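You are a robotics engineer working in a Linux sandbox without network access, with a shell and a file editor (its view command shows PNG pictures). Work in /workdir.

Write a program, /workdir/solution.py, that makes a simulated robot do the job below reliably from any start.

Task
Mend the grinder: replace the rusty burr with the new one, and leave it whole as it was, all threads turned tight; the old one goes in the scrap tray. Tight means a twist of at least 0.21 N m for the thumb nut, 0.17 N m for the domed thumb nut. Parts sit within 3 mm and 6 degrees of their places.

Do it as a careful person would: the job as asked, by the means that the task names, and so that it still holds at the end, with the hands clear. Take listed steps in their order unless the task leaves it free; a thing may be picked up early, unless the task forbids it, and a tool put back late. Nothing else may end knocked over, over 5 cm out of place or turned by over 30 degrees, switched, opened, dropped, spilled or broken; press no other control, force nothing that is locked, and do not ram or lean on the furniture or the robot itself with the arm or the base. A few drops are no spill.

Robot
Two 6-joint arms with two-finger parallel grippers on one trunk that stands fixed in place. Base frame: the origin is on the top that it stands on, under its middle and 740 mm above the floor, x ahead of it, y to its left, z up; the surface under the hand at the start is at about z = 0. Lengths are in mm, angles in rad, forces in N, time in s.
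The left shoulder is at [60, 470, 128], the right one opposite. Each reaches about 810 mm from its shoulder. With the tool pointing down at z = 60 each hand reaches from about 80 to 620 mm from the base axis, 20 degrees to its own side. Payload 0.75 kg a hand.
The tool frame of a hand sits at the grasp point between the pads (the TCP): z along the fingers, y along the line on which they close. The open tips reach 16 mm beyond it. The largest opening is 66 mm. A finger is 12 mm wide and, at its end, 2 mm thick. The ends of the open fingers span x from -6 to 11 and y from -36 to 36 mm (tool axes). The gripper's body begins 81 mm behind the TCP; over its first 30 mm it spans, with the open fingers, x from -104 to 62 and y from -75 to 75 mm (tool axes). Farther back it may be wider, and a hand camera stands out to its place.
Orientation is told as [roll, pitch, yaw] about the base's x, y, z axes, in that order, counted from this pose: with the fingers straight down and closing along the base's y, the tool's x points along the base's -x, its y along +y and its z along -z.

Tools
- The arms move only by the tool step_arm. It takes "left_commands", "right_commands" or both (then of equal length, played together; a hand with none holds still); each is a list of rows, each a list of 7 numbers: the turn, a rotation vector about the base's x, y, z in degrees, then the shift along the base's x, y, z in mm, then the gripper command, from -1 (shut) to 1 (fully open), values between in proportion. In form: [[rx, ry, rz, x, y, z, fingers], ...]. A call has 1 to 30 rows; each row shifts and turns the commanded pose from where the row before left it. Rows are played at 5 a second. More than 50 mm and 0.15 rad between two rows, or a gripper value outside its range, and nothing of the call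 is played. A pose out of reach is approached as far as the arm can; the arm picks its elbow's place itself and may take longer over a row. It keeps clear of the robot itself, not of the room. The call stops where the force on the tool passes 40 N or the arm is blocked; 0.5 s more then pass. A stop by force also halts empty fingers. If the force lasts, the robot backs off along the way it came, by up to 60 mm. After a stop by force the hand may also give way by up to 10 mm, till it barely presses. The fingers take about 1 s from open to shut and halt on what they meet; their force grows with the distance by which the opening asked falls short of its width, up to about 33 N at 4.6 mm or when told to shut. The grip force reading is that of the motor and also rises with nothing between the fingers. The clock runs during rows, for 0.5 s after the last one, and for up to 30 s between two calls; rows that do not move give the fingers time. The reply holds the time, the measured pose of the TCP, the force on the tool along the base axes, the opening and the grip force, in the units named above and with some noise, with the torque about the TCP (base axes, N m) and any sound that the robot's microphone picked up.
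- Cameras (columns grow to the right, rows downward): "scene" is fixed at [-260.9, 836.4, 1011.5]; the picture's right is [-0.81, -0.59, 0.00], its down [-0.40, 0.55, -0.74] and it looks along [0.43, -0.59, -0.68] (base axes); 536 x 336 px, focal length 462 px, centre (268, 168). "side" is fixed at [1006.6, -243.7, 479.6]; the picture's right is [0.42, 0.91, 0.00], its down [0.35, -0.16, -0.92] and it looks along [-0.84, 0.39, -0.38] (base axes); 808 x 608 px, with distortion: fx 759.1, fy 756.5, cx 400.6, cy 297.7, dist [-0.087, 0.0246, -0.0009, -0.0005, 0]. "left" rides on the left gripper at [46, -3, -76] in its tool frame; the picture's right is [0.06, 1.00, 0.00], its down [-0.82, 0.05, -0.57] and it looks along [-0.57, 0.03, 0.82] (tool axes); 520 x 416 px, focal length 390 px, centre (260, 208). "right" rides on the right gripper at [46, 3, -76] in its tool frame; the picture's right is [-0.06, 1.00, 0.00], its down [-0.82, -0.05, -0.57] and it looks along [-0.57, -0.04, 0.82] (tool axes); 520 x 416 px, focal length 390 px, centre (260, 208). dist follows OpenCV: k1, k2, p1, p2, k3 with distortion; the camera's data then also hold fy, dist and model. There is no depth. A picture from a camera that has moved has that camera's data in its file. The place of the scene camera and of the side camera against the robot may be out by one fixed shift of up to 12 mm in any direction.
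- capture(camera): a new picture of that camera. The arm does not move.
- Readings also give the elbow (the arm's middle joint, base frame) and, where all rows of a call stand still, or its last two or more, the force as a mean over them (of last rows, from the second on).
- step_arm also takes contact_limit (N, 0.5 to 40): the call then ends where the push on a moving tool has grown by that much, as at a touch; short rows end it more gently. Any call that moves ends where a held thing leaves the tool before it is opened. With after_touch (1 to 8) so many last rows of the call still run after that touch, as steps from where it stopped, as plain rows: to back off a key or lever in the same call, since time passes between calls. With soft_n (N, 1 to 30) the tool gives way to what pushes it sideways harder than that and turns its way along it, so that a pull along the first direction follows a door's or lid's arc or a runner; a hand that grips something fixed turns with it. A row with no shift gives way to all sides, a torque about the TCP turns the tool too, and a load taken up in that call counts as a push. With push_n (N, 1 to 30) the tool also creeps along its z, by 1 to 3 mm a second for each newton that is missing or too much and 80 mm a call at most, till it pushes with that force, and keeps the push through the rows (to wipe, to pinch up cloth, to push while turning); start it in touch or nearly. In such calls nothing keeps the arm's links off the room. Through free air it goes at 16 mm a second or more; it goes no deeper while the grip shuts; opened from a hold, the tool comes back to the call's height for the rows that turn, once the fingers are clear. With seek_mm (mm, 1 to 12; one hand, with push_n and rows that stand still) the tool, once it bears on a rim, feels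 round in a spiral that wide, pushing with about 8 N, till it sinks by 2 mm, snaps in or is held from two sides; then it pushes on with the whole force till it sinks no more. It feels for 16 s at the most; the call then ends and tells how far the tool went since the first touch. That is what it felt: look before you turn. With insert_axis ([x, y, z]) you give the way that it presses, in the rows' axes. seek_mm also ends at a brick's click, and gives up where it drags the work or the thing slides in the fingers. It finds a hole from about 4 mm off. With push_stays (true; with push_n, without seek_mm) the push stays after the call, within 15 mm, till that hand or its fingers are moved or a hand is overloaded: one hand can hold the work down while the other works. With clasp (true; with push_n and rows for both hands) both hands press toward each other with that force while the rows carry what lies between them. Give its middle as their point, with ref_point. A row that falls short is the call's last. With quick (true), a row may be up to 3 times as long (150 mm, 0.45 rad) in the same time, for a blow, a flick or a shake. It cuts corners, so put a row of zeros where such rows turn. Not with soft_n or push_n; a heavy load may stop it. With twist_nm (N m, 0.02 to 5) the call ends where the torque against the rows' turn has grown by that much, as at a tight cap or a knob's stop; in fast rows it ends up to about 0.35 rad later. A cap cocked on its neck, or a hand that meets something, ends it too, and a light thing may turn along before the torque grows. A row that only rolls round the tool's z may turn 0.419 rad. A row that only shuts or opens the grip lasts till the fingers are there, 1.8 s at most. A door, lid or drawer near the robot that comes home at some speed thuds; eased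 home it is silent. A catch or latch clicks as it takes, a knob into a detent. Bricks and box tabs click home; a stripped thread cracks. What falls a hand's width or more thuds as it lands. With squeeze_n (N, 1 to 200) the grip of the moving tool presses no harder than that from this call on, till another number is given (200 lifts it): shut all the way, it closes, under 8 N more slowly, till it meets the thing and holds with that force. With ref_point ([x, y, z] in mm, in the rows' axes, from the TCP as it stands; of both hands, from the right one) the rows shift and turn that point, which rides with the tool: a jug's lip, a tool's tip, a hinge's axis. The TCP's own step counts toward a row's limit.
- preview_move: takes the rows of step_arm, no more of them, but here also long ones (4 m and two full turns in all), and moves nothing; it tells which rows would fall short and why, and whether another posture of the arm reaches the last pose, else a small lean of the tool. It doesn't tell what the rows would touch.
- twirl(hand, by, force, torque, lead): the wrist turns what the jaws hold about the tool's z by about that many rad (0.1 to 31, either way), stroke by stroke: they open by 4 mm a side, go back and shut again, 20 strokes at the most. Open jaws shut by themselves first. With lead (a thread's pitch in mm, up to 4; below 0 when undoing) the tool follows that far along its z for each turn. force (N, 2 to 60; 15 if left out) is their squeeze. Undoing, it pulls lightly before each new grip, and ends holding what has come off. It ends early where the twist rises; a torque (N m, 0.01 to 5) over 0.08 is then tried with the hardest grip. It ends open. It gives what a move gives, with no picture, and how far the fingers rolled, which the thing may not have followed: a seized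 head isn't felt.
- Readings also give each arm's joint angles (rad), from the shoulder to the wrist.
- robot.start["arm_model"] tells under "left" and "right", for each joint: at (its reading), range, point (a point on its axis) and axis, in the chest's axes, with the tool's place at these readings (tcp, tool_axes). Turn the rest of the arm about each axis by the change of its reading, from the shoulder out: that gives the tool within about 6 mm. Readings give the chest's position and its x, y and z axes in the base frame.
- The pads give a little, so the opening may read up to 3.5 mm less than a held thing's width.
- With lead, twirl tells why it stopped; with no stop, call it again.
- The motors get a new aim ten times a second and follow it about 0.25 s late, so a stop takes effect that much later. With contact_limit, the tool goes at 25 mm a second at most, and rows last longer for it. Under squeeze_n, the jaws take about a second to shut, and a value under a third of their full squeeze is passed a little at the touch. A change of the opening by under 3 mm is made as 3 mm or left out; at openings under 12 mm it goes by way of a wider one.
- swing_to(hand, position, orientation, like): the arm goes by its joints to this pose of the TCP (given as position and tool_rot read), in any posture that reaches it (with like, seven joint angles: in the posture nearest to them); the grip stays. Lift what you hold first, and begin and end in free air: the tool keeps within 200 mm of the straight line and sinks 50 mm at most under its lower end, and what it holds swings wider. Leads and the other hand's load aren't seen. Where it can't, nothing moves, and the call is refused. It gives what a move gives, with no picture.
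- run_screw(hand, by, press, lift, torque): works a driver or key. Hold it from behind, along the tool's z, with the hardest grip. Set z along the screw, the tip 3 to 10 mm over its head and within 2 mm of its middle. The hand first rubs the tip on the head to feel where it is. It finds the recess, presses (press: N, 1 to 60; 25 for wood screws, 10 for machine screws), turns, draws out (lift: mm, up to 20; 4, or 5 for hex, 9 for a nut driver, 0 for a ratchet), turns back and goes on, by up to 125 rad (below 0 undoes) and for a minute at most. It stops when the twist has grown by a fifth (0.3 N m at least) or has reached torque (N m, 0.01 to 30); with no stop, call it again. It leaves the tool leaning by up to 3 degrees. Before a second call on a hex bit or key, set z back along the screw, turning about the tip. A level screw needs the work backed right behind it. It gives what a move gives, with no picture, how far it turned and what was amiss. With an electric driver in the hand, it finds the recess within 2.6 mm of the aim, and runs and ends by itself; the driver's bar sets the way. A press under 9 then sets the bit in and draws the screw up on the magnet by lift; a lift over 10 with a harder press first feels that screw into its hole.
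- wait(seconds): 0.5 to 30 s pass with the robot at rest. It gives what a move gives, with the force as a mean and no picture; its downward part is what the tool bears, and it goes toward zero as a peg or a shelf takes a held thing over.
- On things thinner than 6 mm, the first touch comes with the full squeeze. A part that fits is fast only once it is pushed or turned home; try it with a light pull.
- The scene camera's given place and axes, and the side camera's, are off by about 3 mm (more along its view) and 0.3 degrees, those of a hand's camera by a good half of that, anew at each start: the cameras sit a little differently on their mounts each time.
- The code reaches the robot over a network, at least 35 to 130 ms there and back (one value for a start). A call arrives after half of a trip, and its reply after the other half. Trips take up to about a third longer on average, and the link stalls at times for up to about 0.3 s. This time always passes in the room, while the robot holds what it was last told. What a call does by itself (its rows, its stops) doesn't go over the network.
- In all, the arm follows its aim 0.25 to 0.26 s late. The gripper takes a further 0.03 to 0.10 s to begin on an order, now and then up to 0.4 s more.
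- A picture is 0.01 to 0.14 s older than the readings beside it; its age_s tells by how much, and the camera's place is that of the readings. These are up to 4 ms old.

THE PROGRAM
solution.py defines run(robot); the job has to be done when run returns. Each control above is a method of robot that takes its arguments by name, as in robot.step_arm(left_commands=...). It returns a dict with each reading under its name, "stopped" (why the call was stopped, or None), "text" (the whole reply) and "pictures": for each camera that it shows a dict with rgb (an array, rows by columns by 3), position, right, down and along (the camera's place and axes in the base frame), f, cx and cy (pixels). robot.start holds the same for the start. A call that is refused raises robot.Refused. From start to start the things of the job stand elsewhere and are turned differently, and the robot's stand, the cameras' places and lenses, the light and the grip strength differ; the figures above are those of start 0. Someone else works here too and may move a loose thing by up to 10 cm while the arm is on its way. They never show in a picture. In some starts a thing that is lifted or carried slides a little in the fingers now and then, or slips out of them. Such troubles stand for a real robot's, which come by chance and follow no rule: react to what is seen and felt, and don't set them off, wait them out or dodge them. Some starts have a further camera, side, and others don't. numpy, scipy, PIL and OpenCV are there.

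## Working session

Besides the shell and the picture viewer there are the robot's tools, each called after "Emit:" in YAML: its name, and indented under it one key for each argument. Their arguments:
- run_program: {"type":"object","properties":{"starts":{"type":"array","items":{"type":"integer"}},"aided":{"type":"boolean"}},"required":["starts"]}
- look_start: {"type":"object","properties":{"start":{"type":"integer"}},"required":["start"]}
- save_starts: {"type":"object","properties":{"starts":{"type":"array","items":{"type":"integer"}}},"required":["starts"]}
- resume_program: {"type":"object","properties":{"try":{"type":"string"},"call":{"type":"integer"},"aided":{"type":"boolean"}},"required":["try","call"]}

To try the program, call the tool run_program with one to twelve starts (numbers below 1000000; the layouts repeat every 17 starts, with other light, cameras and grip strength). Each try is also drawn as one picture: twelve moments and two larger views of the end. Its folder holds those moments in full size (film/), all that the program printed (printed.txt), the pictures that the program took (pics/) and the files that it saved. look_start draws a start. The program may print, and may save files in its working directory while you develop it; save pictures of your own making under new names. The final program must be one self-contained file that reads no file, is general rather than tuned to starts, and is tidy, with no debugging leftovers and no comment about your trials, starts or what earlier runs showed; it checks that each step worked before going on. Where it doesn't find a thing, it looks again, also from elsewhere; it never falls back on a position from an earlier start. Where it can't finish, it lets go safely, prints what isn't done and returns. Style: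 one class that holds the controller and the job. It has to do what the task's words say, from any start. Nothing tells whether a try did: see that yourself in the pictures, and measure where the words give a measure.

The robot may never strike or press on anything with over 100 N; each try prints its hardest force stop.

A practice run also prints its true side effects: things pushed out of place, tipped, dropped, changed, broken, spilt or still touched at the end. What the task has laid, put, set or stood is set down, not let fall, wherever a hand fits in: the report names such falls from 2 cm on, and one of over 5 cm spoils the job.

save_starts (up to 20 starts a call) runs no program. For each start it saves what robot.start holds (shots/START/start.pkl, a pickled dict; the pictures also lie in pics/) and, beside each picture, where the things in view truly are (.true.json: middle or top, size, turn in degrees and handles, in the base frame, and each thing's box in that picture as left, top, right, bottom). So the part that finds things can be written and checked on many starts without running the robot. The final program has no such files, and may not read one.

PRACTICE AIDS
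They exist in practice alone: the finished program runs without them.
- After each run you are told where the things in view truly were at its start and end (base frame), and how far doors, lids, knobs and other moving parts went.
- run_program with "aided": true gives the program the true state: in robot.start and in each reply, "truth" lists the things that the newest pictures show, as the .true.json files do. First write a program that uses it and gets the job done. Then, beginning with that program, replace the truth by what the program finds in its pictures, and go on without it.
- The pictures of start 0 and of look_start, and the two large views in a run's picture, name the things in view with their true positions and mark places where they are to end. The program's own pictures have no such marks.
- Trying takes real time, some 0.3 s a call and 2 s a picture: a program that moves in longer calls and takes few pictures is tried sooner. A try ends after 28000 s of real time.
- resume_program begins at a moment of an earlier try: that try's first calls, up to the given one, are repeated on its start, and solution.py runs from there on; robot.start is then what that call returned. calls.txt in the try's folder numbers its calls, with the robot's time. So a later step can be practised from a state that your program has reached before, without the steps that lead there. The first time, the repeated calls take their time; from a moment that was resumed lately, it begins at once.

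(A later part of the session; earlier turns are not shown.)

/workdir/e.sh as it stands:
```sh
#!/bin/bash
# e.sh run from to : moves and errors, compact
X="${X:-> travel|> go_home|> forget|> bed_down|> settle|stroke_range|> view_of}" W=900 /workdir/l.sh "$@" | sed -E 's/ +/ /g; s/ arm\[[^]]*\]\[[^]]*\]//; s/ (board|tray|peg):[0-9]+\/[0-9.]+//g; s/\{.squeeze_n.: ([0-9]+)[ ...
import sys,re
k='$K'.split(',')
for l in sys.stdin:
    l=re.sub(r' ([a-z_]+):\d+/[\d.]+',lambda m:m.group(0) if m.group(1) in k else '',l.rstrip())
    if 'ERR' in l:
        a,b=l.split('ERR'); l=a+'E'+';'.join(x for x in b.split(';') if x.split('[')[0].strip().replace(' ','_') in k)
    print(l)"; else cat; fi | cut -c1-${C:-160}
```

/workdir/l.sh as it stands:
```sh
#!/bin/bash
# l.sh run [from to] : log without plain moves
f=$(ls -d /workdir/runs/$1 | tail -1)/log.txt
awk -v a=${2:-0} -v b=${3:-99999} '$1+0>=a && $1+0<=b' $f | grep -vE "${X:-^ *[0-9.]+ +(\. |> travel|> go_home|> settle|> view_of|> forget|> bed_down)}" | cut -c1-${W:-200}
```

```bash
cd /workdir && K=body,new_burr C=135 ./e.sh 017_start3 1300 1425 | grep -v "sink"; K=body,ring C=135 ./e.sh 017_start3 1575 1680 | grep -v "sink"
```

```text
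1301.1 . l12 [277.8 222.7 53.4] y-56 l5 F[-1.8 2.6 -3.5] T-0.02 w33.1 miss[0.2 0.2 -0.2][0.1 -0.1 -0.2]
1301.1 < bring = left
1301.1 > insert(left, new burr)
1301.1 > line_up(left, new burr, _)
1301.1 #118 l body:90/0.59 new_burr:174/0.81 E body[2.4 -4.0 -0.0] y0.0; new burr[2.3 -1.4 -0.8] t0/0
1307.6 . l28 [373.2 68.2 205.1] y-55 l5 F[0.8 -1.3 -2.0] T-0.04 w33.1 miss[3.2 -3.7 -10.2][0.6 0.3 -0.1]
1307.6 #119 l body:149/0.89 new_burr:174/0.79 E body[2.6 -4.0 -0.0] y0.2; new burr[1.9 -2.9 1.5] t1/1
1310.0 . l8 [370.9 71.5 205.6] y-54 l6 F[8.5 -11.2 3.6] T0.01 w33.1 miss[0.7 -0.3 0.4][-0.0 0.0 -0.0]
1310.0 #120 l body:145/0.81 new_burr:172/0.80 E body[2.6 -4.0 -0.0] y0.3; new burr[1.9 -3.4 1.0] t0/1
1312.3 . l8 [368.6 72.6 197.2] y-54 l6 F[2.2 -4.0 0.4] T0.01 w33.1 miss[-1.7 0.8 -0.4][0.0 0.2 0.0]
1312.3 #121 l body:156/0.85 new_burr:172/0.81 E body[2.6 -3.9 -0.0] y0.4; new burr[1.9 -3.4 0.4] t0/1
1314.7 . l8 [370.3 70.0 198.4] y-54 l6 F[4.6 -6.4 1.8] T0.01 w33.1 miss[-0.1 -2.0 0.7][-0.0 0.1 0.2]
1317.3 . l10 [368.6 71.7 188.8] y-54 l6 F[1.2 -2.1 -1.5] T0.04 w33.1 miss[-1.8 -0.3 2.1][-0.3 0.1 0.1]
1317.3 #122 l body:171/0.86 new_burr:172/0.82 E body[2.6 -3.9 -0.0] y0.4; new burr[2.7 -3.1 0.5] t0/2
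1319.8 . l9 [369.6 72.5 179.3] y-54 l6 F[4.0 -7.5 1.9] T0.05 w33.1 miss[-0.7 0.6 0.6][-0.1 -0.0 0.1]
1319.8 #123 l body:175/0.82 new_burr:172/0.84 E body[2.4 -3.9 -0.0] y0.3; new burr[1.9 -3.3 1.2] t0/1
1322.8 . l10 [369.5 72.7 168.5] y-54 l6 F[-2.6 3.3 -6.5] T0.02 w33.1 miss[-0.7 0.8 0.8][-0.1 -0.1 -0.1]
1322.8 #124 l body:206/0.82 new_burr:172/0.88 E body[2.4 -4.0 -0.0] y0.3; new burr[1.5 -3.0 0.2] t0/1
1325.6 . l10 [369.4 72.8 160.0] y-54 l7 F[-2.9 3.6 -4.7] T-0.01 w33.1 miss[-0.8 1.0 3.1][-0.4 -0.2 -0.0]
1328.2 . l10 [369.9 72.7 149.2] y-54 l6 F[-0.7 -0.4 -1.5] T-0.03 w33.1 miss[-0.3 0.9 3.8][-0.1 -0.3 0.0]
1328.2 #125 l body:250/0.81 new_burr:156/0.85 E body[2.4 -3.9 -0.0] y0.3; new burr[2.3 -3.2 1.4] t0/1
1330.5 . l8 [369.4 73.1 153.6] y-54 l6 F[1.9 -1.9 -5.3] T-0.02 w33.1 miss[-0.7 1.2 0.1][-0.1 -0.2 0.0]
1333.1 . l10 [369.4 73.1 145.6] y-54 l7 F[-4.9 6.5 -5.6] T-0.03 w33.1 miss[-0.7 1.2 3.6][-0.2 -0.3 -0.0]
1333.1 #126 l body:273/0.81 new_burr:150/0.81 E body[2.3 -4.0 -0.0] y0.3; new burr[1.8 -2.8 1.5] t0/1
1335.5 . l8 [369.2 72.4 150.9] y-53 l7 F[7.1 -9.1 3.1] T-0.01 w33.1 miss[-0.9 0.9 1.5][-0.1 0.0 0.0]
1337.9 . l9 [368.9 72.9 146.6] y-53 l7 F[1.6 -1.7 -0.7] T0.04 w33.1 miss[-1.2 1.4 3.9][-0.2 -0.2 0.1]
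1337.9 #127 l body:253/0.81 new_burr:151/0.81 E body[2.3 -4.0 -0.0] y0.2; new burr[2.3 -3.2 1.5] t0/1
1340.2 . l8 [369.0 73.4 151.5] y-55 l8 F[4.6 -6.6 -3.4] T-0.02 w33.1 miss[-1.2 0.7 1.0][-0.1 -0.0 -0.0]
1342.6 . l9 [369.0 74.0 146.4] y-55 l8 F[6.7 -9.7 2.3] T0.01 w33.1 miss[-1.2 1.3 2.9][-0.6 -0.3 0.1]
1345.0 . l9 [369.6 73.3 138.0] y-55 l8 F[3.2 -4.4 -0.3] T0.00 w33.1 miss[-0.6 0.6 2.5][-0.1 -0.1 -0.1]
1347.3 . l9 [369.0 73.8 130.8] y-55 l8 F[6.0 -8.0 0.9] T0.00 w33.1 miss[-1.2 1.1 3.3][-0.4 -0.3 -0.1]
1347.3 #128 l body:329/0.77 new_burr:148/0.81 E body[2.2 -3.9 -0.0] y0.2; new burr[1.6 -2.8 1.0] t0/1
1350.0 . l9 [368.5 73.5 124.9] y-55 l9 F[2.8 -2.2 -6.5] T-0.02 w33.1 miss[-1.5 0.5 2.3][-0.4 -0.4 0.2]
1352.3 . l9 [368.6 73.8 117.4] y-55 l9 F[7.0 -9.1 0.8] T0.00 w33.1 miss[-1.4 0.8 3.1][-0.8 -0.5 0.1]
1352.3 #129 l body:369/0.76 new_burr:147/0.83 E body[2.2 -3.9 -0.0] y0.2; new burr[2.6 -3.7 1.6] t0/1
1354.7 . l8 [368.5 74.1 117.2] y-55 l10 F[5.1 -7.3 -2.7] T0.00 w33.1 miss[-1.3 0.9 2.9][-0.5 -0.3 0.1]
1354.7 #130 l body:367/0.75 new_burr:148/0.84 E body[3.1 -3.8 -0.0] y0.2; new burr[2.4 -3.6 1.3] t0/0
1357.1 . l8 [368.0 74.4 119.8] y-55 l10 F[-3.5 3.9 -4.8] T0.01 w33.1 miss[-1.6 1.1 5.6][-0.7 -0.3 0.0]
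1357.1 #131 l body:359/0.77 new_burr:147/0.83 E body[2.9 -4.7 -0.0] y0.1; new burr[2.2 -3.4 0.9] t0/1
1359.7 . l9 [368.2 74.3 126.3] y-54 l11 F[-1.1 1.5 -4.3] T0.00 w33.1 miss[-0.2 1.6 2.6][-0.4 -0.3 0.1]
1361.8 . l8 [368.3 74.2 123.1] y-54 l10 F[0.5 -1.3 -3.4] T0.00 w33.1 miss[-0.1 1.5 2.8][-0.1 -0.2 0.1]
1364.2 . l9 [368.2 74.4 119.0] y-54 l11 F[7.1 -7.6 -0.8] T0.01 w33.1 miss[-0.2 1.7 4.8][-0.4 -0.3 0.1]
1364.2 #132 l body:360/0.75 new_burr:148/0.85 E body[2.9 -4.6 -0.0] y0.1; new burr[2.2 -4.4 1.0] t0/1
1366.8 . l9 [368.0 74.5 127.5] y-53 l11 F[7.3 -9.1 1.1] T0.02 w33.1 miss[-1.7 1.7 4.7][-0.3 -0.3 -0.1]
1369.0 . l8 [368.1 74.5 126.8] y-53 l11 F[5.9 -9.2 1.5] T0.02 w33.1 miss[-1.6 1.7 5.9][-0.6 -0.1 -0.1]
1369.0 #133 l body:311/0.77 new_burr:145/0.85 E body[2.8 -4.6 -0.0] y0.0; new burr[2.2 -4.5 0.9] t0/1
1371.5 . l9 [367.9 74.8 135.6] y-57 l12 F[1.6 -3.1 -2.0] T-0.03 w33.1 miss[-0.5 0.6 4.8][-0.4 -0.1 0.0]
1373.9 . l9 [367.6 75.1 130.7] y-57 l12 F[4.8 -6.1 -3.3] T0.01 w33.1 miss[-0.8 0.9 5.7][-0.6 -0.5 0.0]
1373.9 #134 l body:322/0.79 new_burr:144/0.85 E body[2.7 -4.5 -0.0] y0.0; new burr[3.0 -4.3 0.9] t0/0
1376.5 . l9 [367.8 74.5 138.2] y-52 l12 F[1.4 -0.4 -2.8] T-0.01 w33.1 miss[-0.5 1.9 3.4][-0.2 -0.2 -0.0]
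1378.9 . l9 [367.6 74.0 129.0] y-52 l12 F[3.6 -5.3 0.6] T0.01 w33.1 miss[-0.7 1.4 2.7][0.2 0.0 -0.0]
1381.4 . l10 [367.6 74.5 117.7] y-52 l12 F[2.5 -1.4 -1.5] T0.00 w33.1 miss[-0.7 1.9 3.3][-0.0 -0.2 0.1]
1381.4 #135 l body:345/0.73 new_burr:144/0.85 E body[3.7 -4.5 -0.0] y-0.0; new burr[3.0 -4.4 0.7] t0/0
1383.8 . l8 [367.5 74.5 116.9] y-52 l12 F[-1.0 2.6 -3.5] T-0.01 w33.1 miss[-0.6 1.9 2.4][0.1 0.0 -0.0]
1383.8 #136 l body:344/0.74 new_burr:144/0.85 E body[3.7 -4.5 -0.0] y-0.0; new burr[2.8 -4.8 0.9] t0/1
1386.2 . l8 [367.5 74.5 115.4] y-51 l13 F[6.9 -7.8 2.1] T-0.01 w33.1 miss[-0.6 1.8 5.2][-0.3 -0.4 0.2]
1386.2 #137 l body:339/0.74 new_burr:142/0.84 E body[3.8 -4.6 -0.0] y-0.0; new burr[2.8 -4.6 1.4] t0/0
1388.8 . l9 [367.2 75.6 124.3] y-58 l13 F[3.3 -4.8 -0.6] T0.01 w33.1 miss[-2.2 1.3 4.9][-0.2 -0.4 0.1]
1391.1 . l8 [367.5 75.9 118.7] y-58 l13 F[1.9 -3.8 -1.7] T-0.02 w33.1 miss[-1.9 1.6 4.2][-0.4 0.1 0.0]
1391.1 #138 l body:360/0.76 new_burr:141/0.84 E body[3.6 -5.4 -0.0] y-0.1; new burr[3.3 -4.1 0.9] t0/1
1393.7 . l9 [367.4 75.1 127.6] y-54 l14 F[4.4 -4.1 -3.0] T0.01 w33.1 miss[0.4 0.9 4.7][-0.5 -0.5 -0.1]
1395.8 . l8 [367.3 75.2 128.0] y-54 l14 F[6.3 -7.6 0.9] T0.00 w33.1 miss[0.3 1.0 7.0][-0.6 -0.6 0.1]
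1395.8 #139 l body:315/0.76 new_burr:143/0.82 E body[3.6 -5.4 -0.0] y-0.1; new burr[2.9 -4.3 0.9] t0/0
1398.4 . l9 [367.5 75.0 134.2] y-56 l14 F[0.3 0.4 -1.5] T0.01 w33.1 miss[-1.3 1.9 2.3][-0.1 0.0 -0.1]
1400.8 . l9 [367.0 75.5 128.2] y-56 l15 F[1.7 -1.7 -2.5] T0.00 w33.1 miss[-1.8 2.4 3.9][-0.5 -0.1 -0.1]
1400.8 #140 l body:331/0.77 new_burr:141/0.83 E body[3.5 -5.4 -0.0] y-0.0; new burr[2.8 -5.2 1.2] t0/1
1403.3 . l9 [367.1 75.6 136.0] y-55 l15 F[3.5 -4.3 -5.0] T-0.03 w33.1 miss[-0.8 -0.1 3.9][-0.5 -0.3 -0.2]
1405.7 . l9 [367.2 75.7 130.4] y-55 l15 F[0.4 -0.6 -3.0] T0.01 w33.1 miss[-0.7 -0.0 5.2][-0.7 -0.3 -0.1]
1405.7 #141 l body:311/0.78 new_burr:140/0.82 E body[3.5 -5.3 -0.0] y-0.0; new burr[2.9 -5.2 1.5] t0/1
1408.3 . l9 [366.8 75.4 137.8] y-53 l16 F[0.9 0.2 -1.4] T0.01 w33.1 miss[0.2 1.9 3.4][-0.2 -0.2 -0.0]
1410.7 . l9 [366.4 75.4 132.2] y-53 l16 F[-1.1 2.2 -5.3] T-0.01 w33.1 miss[-0.2 1.9 6.1][-0.4 -0.5 -0.1]
1410.7 #142 l body:291/0.76 new_burr:141/0.84 E body[3.4 -5.3 -0.0] y-0.1; new burr[3.5 -5.5 1.2] t0/0
1413.2 . l9 [367.0 76.0 139.1] y-57 l16 F[2.1 -3.3 -1.6] T0.05 w33.1 miss[-2.2 1.4 3.0][-0.3 -0.0 -0.3]
1415.6 . l9 [367.2 75.0 132.6] y-57 l16 F[5.1 -8.7 1.0] T0.02 w33.1 miss[-2.0 0.4 1.8][-0.0 0.1 0.1]
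1418.1 . l9 [367.5 76.0 125.6] y-57 l16 F[-0.5 -2.0 -3.9] T-0.04 w33.1 miss[-1.7 1.4 3.0][-0.0 -0.1 -0.2]
1420.5 . l9 [367.4 76.1 116.2] y-57 l16 F[-2.7 3.1 -3.6] T0.02 w33.1 miss[-1.8 1.5 1.9][0.1 -0.0 -0.2]
1420.5 #143 l body:366/0.73 new_burr:139/0.83 E body[3.4 -5.3 -0.0] y-0.0; new burr[3.2 -5.1 1.5] t1/1
1422.8 . l8 [366.8 75.9 115.5] y-57 l17 F[-2.5 2.3 -1.9] T0.02 w33.1 miss[-2.3 1.2 5.5][-0.2 -0.2 -0.1]
1422.8 #144 l body:363/0.72 new_burr:141/0.84 E body[3.4 -5.3 -0.0] y-0.0; new burr[2.8 -5.2 1.4] t0/1
1422.8 !! SETBACK the new burr has shifted in the fingers
1422.8 > recover()
1422.8 > put_away(left)
1422.8 > lift(left, new burr)
1576.2 . l12 [368.0 68.9 199.3] y-79 l1 F[2.2 -2.5 -2.3] T-0.01 w52.9 miss[0.7 0.4 -0.0][0.1 -0.0 -0.1]
1576.2 #176 l body:59/0.71 ring:275/0.94 E body[2.6 -6.7 -0.0] y0.1; ring[2.3 -4.6 0.0] t0/0
1579.5 . l12 [366.6 68.3 199.2] y-79 l1 F[8.4 -11.8 3.6] T0.02 w52.9 miss[-0.7 -0.2 -0.1][-0.1 -0.0 -0.1]
1582.3 . l10 [366.8 68.0 192.6] y-79 l1 F[-0.4 0.7 -2.2] T0.00 w52.9 miss[-0.5 -0.5 4.3][-0.4 -0.4 -0.1]
1582.3 #177 l body:65/0.77 ring:275/0.92 E body[2.5 -6.4 -0.0] y0.1; ring[2.0 -5.5 0.3] t0/0
1585.7 . l13 [366.6 69.3 198.2] y-79 l1 F[0.4 0.1 -2.6] T-0.02 w52.9 miss[-0.7 0.4 1.7][0.0 -0.0 0.1]
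1588.1 . l9 [365.5 69.3 189.9] y-79 l1 F[1.0 -2.9 -2.6] T0.07 w52.9 miss[-1.8 0.4 1.6][-0.1 -0.1 -0.0]
1588.1 #178 l body:72/0.84 ring:275/0.92 E body[2.4 -6.1 -0.0] y0.0; ring[2.0 -5.1 0.8] t0/0
1590.8 . l9 [367.1 68.0 180.0] y-79 l1 F[6.9 -11.2 3.0] T0.03 w52.9 miss[-0.1 -1.2 1.6][0.0 -0.1 0.0]
1593.3 . l10 [365.8 70.5 166.4] y-79 l1 F[7.5 -10.6 2.1] T0.02 w52.9 miss[-1.4 1.3 -0.5][0.2 0.1 0.0]
1593.3 #179 l body:162/0.88 ring:275/0.95 E body[2.4 -6.1 -0.0] y0.1; ring[2.0 -5.9 0.2] t0/0
1596.2 . l10 [365.9 72.0 156.2] y-79 l1 F[6.0 -8.2 1.4] T0.04 w52.9 miss[-1.2 2.7 1.4][-0.1 -0.0 0.2]
1598.7 . l10 [367.1 72.1 144.4] y-79 l1 F[8.2 -10.8 1.2] T0.04 w52.9 miss[-0.0 2.8 1.1][-0.1 -0.0 0.2]
1598.7 #180 l body:263/0.90 ring:256/0.93 E body[2.4 -6.3 -0.0] y0.1; ring[2.3 -6.6 0.4] t0/0
1601.5 . l10 [365.4 70.9 133.8] y-79 l1 F[0.9 -1.4 -2.8] T0.01 w52.9 miss[-1.8 1.9 0.9][-0.0 -0.2 -0.1]
1604.1 . l10 [365.3 71.9 123.9] y-79 l1 F[4.1 -5.4 -0.8] T0.02 w52.9 miss[-1.9 2.9 2.5][-0.1 -0.4 -0.1]
1604.1 #181 l body:297/0.87 ring:247/0.94 E body[2.4 -6.5 -0.0] y0.1; ring[2.6 -6.8 -0.2] t1/0
1606.6 . l8 [365.2 70.7 121.6] y-79 l1 F[3.8 -7.3 0.2] T0.01 w52.9 miss[-1.9 1.9 2.4][-0.1 -0.2 0.2]
1606.6 #182 l body:301/0.86 ring:247/0.94 E body[2.4 -6.6 -0.0] y0.2; ring[2.3 -6.9 0.2] t0/0
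1609.0 . l8 [365.5 71.1 119.3] y-79 l1 F[-6.7 7.7 -5.2] T-0.01 w52.9 miss[-1.7 2.4 4.6][-0.2 -0.3 0.0]
1609.0 #183 l body:296/0.91 ring:248/0.94 E body[2.4 -6.8 -0.0] y0.2; ring[1.8 -7.1 0.4] t0/0
1611.7 . l9 [365.6 70.6 125.9] y-78 l1 F[-1.3 1.4 -2.8] T0.00 w52.9 miss[-1.8 2.7 2.4][-0.0 -0.0 -0.1]
1613.8 . l8 [365.8 71.3 121.3] y-78 l1 F[2.7 -2.2 -1.8] T-0.02 w52.9 miss[-1.6 3.4 2.1][0.1 -0.1 0.0]
1613.8 #184 l body:287/0.89 ring:247/0.94 E body[2.4 -6.8 -0.0] y0.2; ring[1.8 -6.3 0.3] t0/0
1616.2 . l8 [365.4 71.3 118.6] y-78 l1 F[2.9 -3.1 -2.3] T0.00 w52.9 miss[-2.0 3.3 3.9][-0.2 -0.3 -0.0]
1616.2 #185 l body:305/0.86 ring:248/0.94 E body[2.3 -6.8 -0.0] y0.2; ring[2.7 -7.3 0.5] t0/0
1618.7 . l8 [365.3 73.8 128.2] y-80 l1 F[-4.9 6.5 -4.5] T0.01 w52.9 miss[-2.0 4.7 5.6][-0.3 -0.3 0.0]
1620.8 . l8 [364.5 72.6 125.2] y-80 l1 F[0.8 -2.0 -0.1] T0.02 w52.9 miss[-2.9 3.5 6.0][-0.6 -0.6 0.0]
1620.8 #186 l body:285/0.90 ring:248/0.93 E body[2.3 -6.9 -0.0] y0.3; ring[2.8 -6.8 -0.1] t1/1
1623.4 . l9 [365.4 71.1 132.2] y-79 l1 F[-5.9 8.7 -6.2] T-0.03 w52.9 miss[-1.0 3.0 3.3][0.1 -0.1 -0.0]
1625.6 . l8 [364.9 71.0 126.9] y-79 l1 F[-0.1 -0.3 -4.6] T0.04 w52.9 miss[-1.5 2.9 1.2][-0.0 0.0 0.1]
1628.0 . l9 [365.3 70.6 122.2] y-79 l1 F[4.1 -7.4 0.7] T0.01 w52.9 miss[-1.1 2.5 3.0][-0.0 -0.2 -0.0]
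1628.0 #187 l body:285/0.90 ring:247/0.95 E body[2.3 -7.0 -0.0] y0.3; ring[2.6 -6.5 0.2] t0/0
1630.4 . l8 [363.5 70.6 123.3] y-79 l1 F[-2.3 3.1 -4.4] T0.01 w52.9 miss[-2.9 2.6 4.1][-0.2 -0.3 -0.0]
1630.4 #188 l body:302/0.87 ring:246/0.94 E body[2.3 -6.9 -0.0] y0.2; ring[1.8 -6.8 0.3] t0/0
1633.0 . l9 [366.5 69.2 129.8] y-77 l1 F[-3.5 3.9 -4.6] T-0.04 w52.9 miss[-1.5 1.1 2.4][0.1 -0.2 -0.2]
1635.4 . l9 [366.3 70.2 120.8] y-77 l1 F[4.2 -6.6 -1.3] T0.01 w52.9 miss[-1.7 2.1 1.6][-0.2 -0.1 -0.1]
1635.4 #189 l body:299/0.86 ring:247/0.95 E body[2.3 -6.9 -0.0] y0.2; ring[2.2 -7.0 -0.2] t0/0
1637.8 . l8 [365.7 71.3 117.5] y-77 l1 F[0.1 0.5 -2.1] T-0.03 w52.9 miss[-2.4 3.2 2.9][-0.2 -0.2 -0.0]
1640.2 . l9 [366.9 70.5 115.3] y-77 l1 F[4.8 -5.2 0.4] T-0.03 w52.8 miss[-1.2 2.4 7.1][-0.5 -0.5 -0.0]
1640.2 > follow(_, ring)
1640.2 match ring n=1 reach 4 0.2s: 0.43[365.9 75.5 103.2]
1640.2 match ring n=60 reach 10 0.2s: 0.62[365.9 75.4 103.7] 0.51[366.7 73.1 99.7] 0.50[366.8 72.8 99.2]
1640.2 #190 l body:291/0.90 ring:253/0.93 E body[2.3 -7.0 -0.0] y0.2; ring[2.1 -7.0 0.1] t5/5
1643.3 . l9 [365.9 72.8 123.3] y-81 l5 F[4.3 -4.9 -1.0] T0.03 w52.7 miss[-0.6 2.6 3.7][-0.1 -0.5 0.1]
1645.5 . l8 [364.9 72.7 121.4] y-81 l5 F[-4.3 7.1 -4.4] T0.01 w52.6 miss[-1.6 2.5 5.5][-0.5 -0.3 -0.0]
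1645.5 #191 l body:297/0.91 ring:255/0.96 E body[2.3 -7.0 -0.0] y0.3; ring[2.6 -7.0 0.2] t1/0
1648.1 . l9 [365.4 71.1 126.0] y-76 l5 F[-0.2 -0.1 -3.3] T-0.01 w52.6 miss[-1.5 2.6 0.4][0.0 -0.0 0.1]
1650.5 . l9 [364.6 72.1 123.2] y-76 l5 F[4.3 -5.6 0.8] T-0.01 w52.6 miss[-2.3 3.6 3.7][-0.2 -0.2 -0.0]
1650.5 #192 l body:290/0.90 ring:256/0.95 E body[2.3 -6.9 -0.0] y0.2; ring[1.9 -7.4 0.0] t0/0
1653.1 . l8 [364.8 72.9 129.8] y-82 l5 F[-0.4 -2.0 -2.9] T0.01 w52.6 miss[-3.0 2.9 2.4][-0.1 -0.1 -0.1]
1655.5 . l9 [366.4 72.4 121.3] y-82 l5 F[4.0 -6.3 -0.7] T0.03 w52.6 miss[-1.4 2.4 1.8][-0.0 -0.3 -0.0]
1655.5 #193 l body:325/0.86 ring:253/0.96 E body[2.4 -6.9 -0.0] y0.3; ring[2.6 -6.9 -0.1] t1/0
1657.9 . l8 [365.6 72.0 117.4] y-82 l4 F[2.9 -4.5 -0.7] T0.01 w52.6 miss[-2.4 2.2 2.5][-0.3 -0.3 -0.1]
1660.3 . l9 [366.3 71.7 115.2] y-82 l5 F[1.5 -1.3 0.0] T-0.01 w52.2 miss[-1.7 1.8 6.7][-0.5 -0.5 -0.0]
1660.3 > follow(_, ring)
1660.3 match ring n=1 reach 4 0.2s: 0.42[365.7 75.7 102.8]
1660.3 match ring n=60 reach 10 0.2s: 0.64[365.7 75.7 103.3] 0.50[365.8 75.2 103.8] 0.48[366.2 73.4 99.3]
1660.3 #194 l body:319/0.85 ring:253/0.93 E body[2.4 -6.9 -0.0] y0.3; ring[1.9 -6.9 -0.2] t6/6
1663.5 . l9 [364.1 72.7 123.6] y-78 l10 F[-3.2 0.2 -3.7] T0.01 w52.1 miss[-1.9 1.8 4.2][-0.2 -0.3 -0.0]
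1665.7 . l8 [364.7 73.1 121.7] y-78 l11 F[0.5 0.8 -2.3] T0.01 w52.1 miss[-1.3 2.2 5.5][-0.6 -0.4 0.1]
1665.7 #195 l body:279/0.90 ring:254/0.95 E body[2.4 -7.0 -0.0] y0.3; ring[2.4 -7.4 -0.4] t1/1
1668.3 . l9 [365.2 72.5 127.9] y-80 l11 F[1.6 -4.5 -0.5] T0.02 w52.1 miss[-2.7 2.7 1.7][-0.0 0.1 -0.2]
1670.7 . l9 [366.1 74.2 122.8] y-79 l11 F[7.0 -8.2 0.3] T-0.01 w52.1 miss[-1.7 4.4 3.1][-0.2 -0.1 0.2]
1670.7 #196 l body:308/0.85 ring:254/0.94 E body[2.4 -7.0 -0.0] y0.3; ring[2.4 -7.7 0.2] t0/0
1673.1 . l8 [365.4 73.4 122.0] y-80 l11 F[1.5 -3.0 -1.3] T-0.01 w52.1 miss[-2.4 3.6 2.4][0.0 0.0 -0.1]
1673.1 #197 l body:302/0.87 ring:255/0.96 E body[2.3 -7.0 -0.0] y0.3; ring[2.8 -7.5 0.6] t0/0
1675.6 . l8 [365.9 73.4 117.8] y-80 l12 F[1.8 -3.0 -2.2] T-0.01 w52.1 miss[-2.0 3.8 2.4][-0.1 -0.0 -0.2]
1678.0 . l9 [366.0 71.6 115.9] y-80 l12 F[-1.5 0.8 -4.5] T0.01 w52.1 miss[-1.8 2.0 7.3][-0.7 -0.5 -0.1]
1678.0 #198 l body:303/0.85 ring:254/0.93 E body[2.3 -7.2 -0.0] y0.2; ring[2.5 -7.3 0.4] t1/1
1678.0 !! SETBACK the ring has shifted in the fingers
1678.0 END steps 9 clock 1678 calls 834 pics 198 wall 3055 cpu 68
```

```bash
cd /workdir && K=body,hopper C=135 ./e.sh 017_start14 1325 1400 | grep -v "sink" | sed -E 's/F\[[^]]*\] T[-0-9.]+ //; s/body:[0-9]+.[0-9.]+ hopper:[0-9]+.[0-9.]+//'; K=body,hopper C=135 ./e.sh 017_start1 1668 1820 | grep -v "sink" | sed -E 's/F\[[^]]*\] T[-0-9.]+ //; s/body:[0-9]+.[0-9.]+ hopper:[0-9]+.[0-9.]+//'
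```

```text
1325.6 . l14 [341.0 36.4 200.7] y-44 l4 w57.2 miss[-0.4 0.6 0.3][-0.1 -0.1 0.0]
1328.3 . l10 [340.8 37.1 189.5] y-44 l4 w57.2 miss[-0.6 1.3 0.6][-0.2 -0.1 0.0]
1328.3 #148 l  E body[1.4 -5.0 -0.0] y-0.3; hopper[0.9 -5.0 -0.7] y-0.0 t0/1
1331.0 . l9 [339.9 38.0 183.3] y-44 l4 w57.2 miss[-1.6 2.2 1.7][-0.3 -0.2 0.1]
1331.0 #149 l  E body[1.4 -5.0 -0.0] y-0.4; hopper[1.8 -5.0 -0.8] y-0.1 t0/1
1333.6 . l8 [340.2 37.9 180.5] y-44 l4 w57.2 miss[-1.4 2.0 3.5][-0.3 -0.4 0.1]
1336.0 . l9 [341.2 37.5 175.7] y-44 l5 w57.2 miss[-0.3 1.7 5.1][-0.7 -0.5 0.0]
1336.0 > follow(_, body)
1336.0 match body n=1 reach 4 0.2s: 0.42[340.4 37.0 92.0]
1336.0 match body n=11 reach 64 0.3s: 0.42[340.4 37.0 92.0] 0.38[339.9 37.4 92.0] 0.35[340.3 37.9 92.0]
1336.0 #150 l  E body[1.5 -5.0 -0.0] y-0.5; hopper[1.5 -4.9 -0.6] y-0.2 t1/0
1339.5 . l9 [339.7 36.7 184.0] y-43 l4 w57.2 miss[-1.5 1.3 4.4][-0.4 -0.2 0.1]
1341.7 . l8 [339.3 36.6 180.5] y-43 l4 w57.2 miss[-1.9 1.2 3.2][-0.5 -0.3 -0.1]
1344.1 . l9 [340.3 36.4 172.2] y-43 l4 w57.2 miss[-0.9 1.0 1.6][-0.1 -0.1 0.0]
1344.1 #151 l  E body[1.5 -5.0 -0.0] y-0.4; hopper[1.6 -5.5 -1.0] y0.6 t0/1
1346.9 . l8 [340.9 36.1 170.7] y-43 l5 w57.2 miss[-0.3 0.7 4.8][-0.5 -0.4 0.1]
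1346.9 #152 l  E body[1.5 -5.0 -0.0] y-0.4; hopper[1.9 -5.9 -0.5] y-0.3 t1/0
1349.6 . l9 [340.7 36.5 176.3] y-45 l4 w57.2 miss[-1.7 0.7 1.6][-0.4 -0.3 0.1]
1351.9 . l8 [340.7 36.7 173.6] y-45 l5 w57.2 miss[-1.7 0.9 3.0][-0.7 -0.4 0.1]
1351.9 #153 l  E body[1.5 -5.0 -0.0] y-0.4; hopper[1.9 -5.5 -0.6] y-0.2 t1/0
1354.4 . l8 [340.7 36.6 172.8] y-45 l5 w57.2 miss[-1.5 0.7 2.2][-0.6 -0.3 -0.1]
1354.4 #154 l  E body[1.5 -5.0 -0.0] y-0.5; hopper[2.0 -5.4 -0.4] y0.6 t1/0
1357.0 . l8 [340.8 36.6 172.0] y-45 l5 w57.2 miss[-1.5 0.8 5.8][-0.8 -0.6 0.1]
1357.0 #155 l  E body[1.5 -5.0 -0.0] y-0.5; hopper[1.9 -5.7 -0.4] y0.6 t1/1
1359.7 . l9 [340.0 37.5 178.0] y-44 l4 w57.2 miss[-1.0 1.1 2.1][-0.4 -0.3 0.1]
1362.2 . l9 [340.4 37.2 176.6] y-44 l5 w57.2 miss[-0.6 0.8 6.0][-1.0 -0.7 0.2]
1362.2 #156 l  E body[1.5 -4.9 -0.0] y-0.5; hopper[1.8 -5.3 -0.6] y0.6 t1/1
1364.9 . l9 [340.6 37.3 183.0] y-42 l4 w57.2 miss[-1.1 2.1 2.4][-0.2 -0.2 -0.0]
1367.2 . l8 [341.7 37.2 181.0] y-42 l4 w57.2 miss[-0.0 2.0 4.2][-0.2 -0.3 0.1]
1367.2 #157 l  E body[1.7 -5.0 -0.0] y-0.4; hopper[2.6 -5.5 -0.3] y0.6 t0/0
1369.9 . l9 [340.6 36.7 188.3] y-46 l4 w57.2 miss[-1.7 0.1 3.4][-0.3 -0.3 0.0]
1372.1 . l8 [341.5 38.3 185.9] y-46 l5 w57.2 miss[-0.8 1.8 4.3][-0.4 -0.4 -0.1]
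1372.1 #158 l  E body[1.7 -5.0 -0.0] y-0.4; hopper[2.6 -5.6 -0.4] y0.5 t1/0
1374.9 . l9 [340.6 38.4 193.6] y-41 l4 w57.2 miss[-0.3 2.7 3.7][-0.1 -0.3 0.1]
1377.3 . l9 [340.3 37.8 183.5] y-41 l4 w57.2 miss[-0.6 2.1 1.8][-0.2 -0.3 0.2]
1377.3 #159 l  E body[1.7 -5.0 -0.0] y-0.3; hopper[2.1 -5.2 -0.6] y-0.2 t0/0
1379.9 . l8 [340.1 38.6 182.3] y-41 l4 w57.2 miss[-0.8 3.0 5.2][-0.4 -0.4 0.0]
1379.9 #160 l  E body[1.8 -4.9 -0.0] y-0.2; hopper[2.0 -5.5 -1.0] y0.6 t1/0
1382.6 . l9 [341.1 37.9 188.6] y-47 l4 w57.2 miss[-1.7 2.6 2.3][-0.2 -0.2 0.2]
1384.8 . l8 [341.3 37.3 186.0] y-47 l4 w57.2 miss[-1.5 2.0 4.3][-0.3 -0.3 -0.1]
1384.8 #161 l  E body[1.6 -5.2 -0.0] y-0.4; hopper[2.2 -5.7 -0.3] y-0.4 t1/0
1387.6 . l9 [339.6 39.2 194.3] y-43 l4 w57.2 miss[-1.7 2.4 4.4][-0.4 -0.3 0.0]
1389.8 . l8 [341.7 38.9 194.8] y-43 l4 w57.2 miss[0.4 2.1 6.8][-0.3 -0.4 0.1]
1389.8 #162 l  E body[1.6 -5.2 -0.0] y-0.3; hopper[1.6 -6.2 -0.3] y-0.3 t0/0
1392.5 . l9 [340.9 35.7 200.8] y-45 l4 w57.2 miss[-0.3 1.3 1.8][-0.2 -0.3 0.2]
1395.0 . l9 [340.0 36.9 194.3] y-45 l4 w57.2 miss[-1.2 2.5 3.1][-0.2 -0.4 0.0]
1397.4 . l9 [340.4 36.0 185.5] y-45 l4 w57.2 miss[-0.8 1.6 3.9][-0.3 -0.3 0.1]
1397.4 #163 l  E body[1.6 -5.2 -0.0] y-0.3; hopper[1.6 -5.8 -0.7] y-0.3 t0/0
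1669.5 . l32 [393.5 26.8 229.9] y-63 l11 w56.5 miss[3.9 -5.5 -9.6][0.5 0.1 0.2]
1669.5 #157 l  E body[3.2 -3.7 0.0] y0.3; hopper[3.2 -3.6 0.7] y0.3 t2/2
1673.0 . l13 [391.6 32.2 228.0] y-63 l9 w56.3 miss[1.8 0.0 -1.6][-0.0 -0.0 -0.1]
1673.0 #158 l  E body[3.2 -3.7 0.0] y0.3; hopper[3.8 -3.8 1.2] y0.2 t0/1
1676.2 . l12 [390.7 33.0 221.3] y-63 l9 w56.3 miss[1.0 0.8 -0.8][0.1 -0.0 -0.1]
1676.2 #159 l  E body[3.2 -3.6 0.0] y0.3; hopper[3.2 -3.8 1.6] y0.4 t0/1
1679.5 . l12 [388.5 31.9 223.3] y-63 l9 w56.3 miss[-1.2 -0.3 1.2][-0.0 -0.1 -0.0]
1682.7 . l13 [388.7 33.9 221.3] y-63 l10 w56.3 miss[-1.0 1.7 4.1][-0.2 -0.1 0.1]
1682.7 #160 l  E body[3.2 -3.5 0.0] y0.3; hopper[3.0 -3.0 0.6] y0.3 t0/1
1686.1 . l13 [389.3 31.8 224.4] y-63 l9 w56.3 miss[-0.4 -0.5 -0.9][0.1 0.0 -0.1]
1689.1 . l12 [389.6 31.7 222.5] y-63 l9 w56.3 miss[-0.1 -0.6 0.4][-0.1 -0.1 -0.1]
1689.1 #161 l  E body[3.1 -3.5 0.0] y0.3; hopper[3.2 -3.1 0.8] y0.3 t0/1
1692.7 . l14 [388.5 31.9 212.9] y-63 l10 w56.3 miss[-1.1 -0.4 1.8][-0.2 -0.2 -0.0]
1692.7 #162 l  E body[3.1 -3.5 0.0] y0.3; hopper[3.0 -3.0 1.1] y0.4 t0/1
1696.2 . l13 [388.8 32.0 200.7] y-63 l9 w56.3 miss[-0.8 -0.3 -0.6][0.0 0.1 0.0]
1699.6 . l14 [388.2 32.6 189.6] y-63 l9 w56.3 miss[-1.4 0.3 -0.2][-0.1 -0.1 0.1]
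1699.6 #163 l  E body[3.1 -3.5 0.0] y0.3; hopper[3.5 -3.2 1.5] y-0.4 t0/1
1703.0 . l13 [388.3 33.4 186.5] y-63 l10 w56.3 miss[-1.3 1.0 4.5][-0.4 -0.3 -0.1]
1703.0 #164 l  E body[3.1 -3.4 0.0] y0.4; hopper[3.0 -3.5 0.8] y0.3 t1/1
1706.5 . l13 [388.2 32.7 196.6] y-62 l10 w56.3 miss[-1.5 0.9 6.1][-0.5 -0.4 0.1]
1709.6 . l12 [388.1 32.7 190.3] y-62 l10 w56.3 miss[-1.6 0.9 1.0][-0.2 -0.2 -0.1]
1712.8 . l13 [387.2 33.5 184.7] y-62 l10 w56.3 miss[-2.5 1.7 2.6][-0.2 -0.2 -0.0]
1712.8 #165 l  E body[3.1 -3.4 0.0] y0.4; hopper[3.5 -3.5 0.1] y0.3 t0/1
1716.0 . l12 [388.5 32.7 186.1] y-62 l10 w56.3 miss[-1.3 0.8 4.0][-0.3 -0.1 -0.0]
1716.0 #166 l  E body[3.0 -3.4 0.0] y0.4; hopper[3.1 -3.2 0.3] y0.4 t0/1
1719.5 . l13 [388.8 34.1 193.1] y-64 l9 w56.3 miss[-1.2 1.1 3.1][-0.0 -0.2 -0.1]
1722.7 . l13 [388.6 33.7 186.5] y-64 l10 w56.3 miss[-1.4 0.7 4.4][-0.5 -0.4 -0.1]
1722.7 #167 l  E body[3.1 -3.4 0.0] y0.4; hopper[3.2 -3.2 0.8] y0.3 t1/1
1726.1 . l13 [389.0 32.2 193.0] y-63 l10 w56.3 miss[0.0 -0.1 2.5][-0.3 -0.2 -0.0]
1729.3 . l13 [388.1 32.6 185.9] y-63 l10 w56.3 miss[-0.8 0.3 3.9][-0.4 -0.4 -0.0]
1729.3 #168 l  E body[3.1 -3.4 0.0] y0.4; hopper[2.9 -3.3 0.2] y0.3 t1/1
1732.5 . l12 [389.6 33.5 191.6] y-61 l9 w56.3 miss[-0.9 1.5 1.7][-0.1 -0.1 -0.0]
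1735.7 . l13 [389.2 33.2 187.1] y-61 l10 w56.3 miss[-1.3 1.1 5.1][-0.3 -0.2 0.0]
1735.7 #169 l  E body[3.1 -3.4 0.0] y0.4; hopper[3.6 -2.7 0.4] y0.5 t0/1
1739.2 . l13 [387.4 34.5 191.2] y-65 l9 w56.3 miss[-2.0 1.2 0.1][-0.1 0.1 -0.0]
1742.3 . l13 [386.9 34.9 187.4] y-65 l10 w56.3 miss[-2.5 1.6 5.3][-0.6 -0.2 -0.0]
1742.3 #170 l  E body[3.1 -3.4 0.0] y0.5; hopper[3.3 -3.2 0.7] y0.4 t1/1
1745.9 . l13 [388.7 33.8 195.1] y-60 l9 w56.3 miss[-0.7 2.3 3.7][-0.3 0.1 0.0]
1748.9 . l12 [388.3 33.8 192.0] y-60 l9 w56.3 miss[-1.1 2.3 3.4][-0.3 -0.1 -0.1]
1752.2 . l13 [388.4 32.2 182.9] y-60 l9 w56.3 miss[-1.0 0.7 0.8][-0.3 -0.1 -0.1]
1752.2 #171 l  E body[3.1 -3.3 0.0] y0.5; hopper[2.8 -2.9 0.1] y0.4 t0/1
1755.1 . l10 [388.3 34.0 175.4] y-60 l10 w56.3 miss[-1.0 2.4 4.3][-0.6 -0.2 0.1]
1755.1 #172 l  E body[3.0 -3.1 0.0] y0.5; hopper[3.4 -3.5 0.6] y-0.3 t1/1
1758.6 . l13 [389.5 36.2 184.3] y-66 l9 w56.3 miss[-1.1 3.1 5.0][-0.3 -0.1 0.1]
1761.6 . l12 [388.0 34.5 181.4] y-66 l9 w56.3 miss[-2.6 1.4 3.7][-0.2 -0.1 -0.1]
1761.6 #173 l  E body[2.9 -3.1 0.0] y0.5; hopper[3.4 -3.3 0.8] y0.3 t0/1
1764.8 . l12 [386.1 35.4 186.0] y-62 l9 w56.3 miss[-2.3 2.2 0.5][-0.0 0.1 -0.1]
1767.8 . l12 [386.3 35.1 186.5] y-62 l10 w56.3 miss[-2.1 1.9 4.4][-0.3 -0.3 -0.1]
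1767.8 #174 l  E body[2.9 -3.0 0.0] y0.5; hopper[2.8 -2.8 0.9] y0.4 t0/1
1771.3 . l13 [390.5 33.0 192.3] y-64 l9 w56.3 miss[0.4 1.4 1.7][-0.3 0.1 0.1]
1774.5 . l13 [389.8 33.0 186.8] y-64 l10 w56.3 miss[-0.3 1.4 4.7][-0.5 -0.2 -0.0]
1774.5 #175 l  E body[2.9 -3.1 0.0] y0.5; hopper[3.6 -3.0 0.1] y-0.5 t1/1
1777.9 . l13 [389.3 35.6 195.6] y-63 l9 w56.5 miss[-0.5 1.6 4.8][-0.3 -0.0 -0.0]
1780.9 . l12 [388.1 36.1 194.4] y-63 l10 w56.5 miss[-1.7 2.1 5.6][-0.6 -0.2 -0.1]
1780.9 #176 l  E body[2.9 -3.1 0.0] y0.5; hopper[3.6 -2.9 0.7] y-0.6 t1/1
1784.3 . l13 [387.7 34.0 204.7] y-61 l10 w56.5 miss[-0.6 2.1 6.3][-0.5 -0.1 -0.0]
1787.3 . l12 [388.5 31.3 196.0] y-61 l10 w56.5 miss[0.2 -0.6 2.6][-0.5 -0.1 -0.0]
1790.7 . l14 [387.7 33.2 182.8] y-61 l9 w56.5 miss[-0.6 1.3 0.7][-0.1 0.1 -0.1]
1790.7 #177 l  E body[2.9 -2.9 0.0] y0.5; hopper[3.2 -3.7 0.9] y-0.5 t0/0
1793.6 . l10 [388.1 33.3 175.1] y-61 l9 w56.3 miss[-0.2 1.2 4.0][-0.3 0.1 0.1]
1793.6 #178 l  E body[2.9 -2.8 0.0] y0.5; hopper[3.3 -2.8 0.3] y-0.2 t0/0
1797.0 . l13 [390.4 34.1 185.8] y-65 l10 w56.3 miss[-0.5 1.4 6.8][-0.4 -0.0 -0.0]
1800.1 . l12 [391.0 33.7 179.0] y-65 l9 w56.3 miss[0.1 1.0 0.6][-0.3 0.1 -0.1]
1802.5 . l9 [388.0 33.5 172.4] y-65 l10 w56.3 miss[-2.8 0.8 1.3][-0.5 -0.0 -0.2]
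1802.5 #179 l  E body[2.9 -2.7 0.0] y0.6; hopper[3.6 -3.4 0.8] y-0.5 t0/1
1805.0 . l8 [388.4 34.2 169.4] y-65 l10 w56.3 miss[-2.5 1.4 3.1][-0.5 -0.0 -0.2]
1807.4 . l9 [388.7 34.2 167.3] y-65 l10 w56.3 miss[-2.2 1.4 7.2][-0.8 -0.3 -0.0]
1807.4 #180 l  E body[2.9 -2.7 0.0] y0.6; hopper[3.3 -2.8 0.5] y-0.3 t0/1
1810.0 . l9 [387.7 35.1 175.7] y-60 l10 w55.6 miss[-0.7 0.6 4.5][-0.5 -0.1 -0.3]
1812.2 . l8 [387.6 34.9 171.6] y-60 l10 w55.6 miss[-0.8 0.4 3.7][-0.6 -0.3 -0.3]
1812.2 #181 l  E body[2.9 -2.7 0.0] y0.6; hopper[3.3 -2.5 1.3] y-2.6 t0/0
1814.9 . l9 [387.4 34.0 178.1] y-66 l11 w55.6 miss[-1.6 2.0 2.5][-0.2 0.0 0.0]
1817.1 . l8 [387.5 33.7 175.3] y-66 l11 w55.6 miss[-1.5 1.6 4.6][-0.4 -0.1 -0.0]
1817.1 #182 l  E body[2.9 -2.5 0.0] y0.6; hopper[3.4 -3.2 0.9] y-2.5 t0/1
1817.1 !! SETBACK the hopper won't go down
1817.1 > recover()
1817.1 > put_away(left)
1817.1 > lift(left, hopper)
```

```bash
cd /workdir && K=body,second_nut C=135 ./e.sh 017_start3 420 466 | sed -E 's/F\[[^]]*\] T[-0-9.]+ //'; echo; K=body,second_nut C=135 ./e.sh 017_start3 690 716 | sed -E 's/F\[[^]]*\] T[-0-9.]+ //'; echo;  K=body,second_nut C=135 ./e.sh 017_start4 590 621 | sed -E 's/F\[[^]]*\] T[-0-9.]+ //'
```

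```text
 420.3 . l5 [386.6 13.4 142.2] y-33 l1 w25.1
 422.1 . l5 [387.1 13.7 142.4] y-115 l1 w37.1
 422.1 #49 l body:63/0.90 second_nut:135/0.75 E body[1.5 -2.6 -0.0] y-1.2; second nut[0.9 -1.9 -0.3] t0/0
 425.3 . l12 [386.8 12.6 140.0] y-117 l1 w37.1 miss[0.0 -0.4 0.8][-0.2 0.0 -0.0]
 426.3 . l1 [387.4 14.0 142.5] y-117 l1 w25.2 sq200
 428.1 . l5 [386.5 13.5 142.4] y-33 l1 w25.1
 429.8 . l5 [386.2 13.8 146.0] y-116 l1 w37.1
 432.8 . l12 [388.2 14.3 139.3] y-117 l1 w37.1 miss[1.4 1.3 -0.1][0.1 0.1 -0.1]
 435.9 . l12 [386.5 13.6 138.9] y-117 l1 w37.1 miss[-0.3 0.6 -0.5][0.0 -0.1 0.0]
 437.0 . l1 [387.2 13.9 141.4] y-117 l1 w25.2 sq200
 438.6 . l5 [386.2 13.5 141.2] y-33 l1 w25.0
 440.4 . l5 [387.0 12.6 147.6] y-116 l2 w37.0
 443.6 . l12 [387.9 13.9 144.0] y-117 l1 w37.0 miss[1.1 0.9 4.3][-0.2 -0.1 0.1]
 446.6 . l12 [387.3 12.5 136.7] y-117 l1 w37.0 miss[0.5 -0.5 -3.0][0.2 0.1 -0.1]
 449.6 . l12 [386.1 13.8 136.6] y-117 l1 w37.0 miss[-0.7 0.8 -3.1][0.3 0.2 -0.1]
 452.5 . l12 [386.4 11.7 150.4] y-117 l2 w37.0 miss[-0.4 -1.3 10.7][-0.7 -0.3 0.2]
 455.6 . l12 [386.3 13.3 133.2] y-117 l0 w37.0 miss[-0.5 0.3 -6.5][0.4 0.4 -0.0]
 458.6 . l12 [386.9 13.1 135.8] y-117 l1 w37.0 miss[0.1 0.1 -3.9][0.2 0.1 -0.1]
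 461.5 . l12 [387.5 13.2 145.8] y-117 l2 w37.0 miss[0.7 0.2 6.1][-0.4 -0.3 0.1]
 464.5 . l12 [385.8 13.0 141.0] y-117 l1 w37.0 miss[-1.0 0.0 1.3][-0.0 0.1 -0.1]
 464.5 !! SETBACK the hand doesn't come to rest where it should
 464.5 > recover()
 464.5 > put_away(left)
 464.5 > lower_away(left)
 464.5 > back_off(left)
 465.3 . l1 [385.7 13.1 143.2] y-117 l1 w37.0
 466.0 . l1 [385.8 13.1 143.3] y-117 l1 w37.0

 690.4 . l6 [385.5 14.8 150.9] y-126 l2 w36.6
 690.4 #56 l body:52/0.88 second_nut:127/0.79 E body[2.0 -1.3 -0.0] y-0.4; second nut[1.1 -1.6 -0.4] t0/0
 693.7 . l12 [386.6 13.2 138.8] y-127 l1 w36.6 miss[0.6 -0.1 -4.4][0.4 0.2 0.1]
 696.6 . l12 [386.0 12.4 136.7] y-127 l1 w36.6 miss[-0.0 -0.9 -6.5][0.4 0.4 -0.0]
 699.6 . l12 [385.9 12.9 148.0] y-127 l2 w36.6 miss[-0.1 -0.4 4.8][-0.4 -0.3 -0.1]
 702.5 . l12 [384.9 12.6 150.3] y-127 l2 w36.6 miss[-1.1 -0.7 7.1][-0.4 -0.3 -0.1]
 705.5 . l12 [386.8 13.8 139.3] y-127 l1 w36.6 miss[0.8 0.5 -3.9][0.1 0.1 0.0]
 708.5 . l12 [386.9 13.4 139.5] y-127 l1 w36.6 miss[0.9 0.1 -3.7][0.3 0.2 0.0]
 711.6 . l12 [385.8 13.5 136.6] y-127 l1 w36.6 miss[-0.2 0.2 -6.6][0.6 0.5 0.0]
 714.5 . l12 [384.8 12.9 145.1] y-127 l2 w36.6 miss[-1.2 -0.4 1.9][-0.0 -0.1 0.0]
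 714.5 !! SETBACK the hand doesn't come to rest where it should
 714.5 > recover()
 714.5 > put_away(left)
 714.5 > lower_away(left)
 714.5 > back_off(left)
 715.3 . l1 [384.6 13.1 145.3] y-127 l1 w36.6
 716.0 . l1 [384.6 13.1 145.4] y-127 l1 w36.6

 590.3 . r12 [372.9 -12.5 145.5] y168 l2 w26.4 miss[0.0 -0.0 -5.5][-0.8 0.7 0.1]
 593.3 . r12 [372.7 -12.5 145.5] y168 l2 w26.4 miss[-0.3 -0.2 0.0][-0.2 0.5 0.0]
 593.3 < comes_free = False
 595.4 . r7 [373.6 -12.2 148.2] y49 l3 w37.6
 598.4 . r12 [376.1 -11.3 147.0] y48 l3 w37.6 miss[0.4 0.5 3.7][0.2 -0.2 0.0]
 601.4 . r12 [376.2 -11.5 145.4] y48 l3 w37.6 miss[0.5 0.3 2.1][0.0 -0.1 0.0]
 604.3 . r12 [375.8 -12.4 137.0] y48 l3 w37.6 miss[0.1 -0.6 -6.3][-0.4 0.2 0.2]
 607.3 . r12 [376.4 -11.6 146.4] y48 l3 w37.6 miss[0.7 0.2 3.1][0.2 -0.1 0.0]
 610.2 . r12 [375.6 -11.8 148.1] y48 l3 w37.6 miss[-0.1 0.1 4.8][0.4 -0.2 -0.0]
 613.3 . r12 [375.3 -11.7 139.4] y48 l3 w37.6 miss[-0.4 0.2 -3.9][-0.0 0.1 0.1]
 616.4 . r12 [375.7 -11.6 138.6] y48 l3 w37.6 miss[-0.0 0.2 -4.7][-0.3 0.2 -0.1]
 619.4 . r12 [375.6 -12.4 146.4] y48 l3 w37.6 miss[-0.1 -0.6 3.1][0.1 -0.2 -0.1]
 619.4 !! SETBACK the hand doesn't come to rest where it should
 619.4 > recover()
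 619.4 > put_away(right)
 619.4 > lower_away(right)
 619.4 > back_off(right)
 620.1 . r1 [375.4 -12.6 146.6] y48 l3 w37.6
 620.9 . r1 [375.5 -12.5 146.9] y48 l3 w37.6
```

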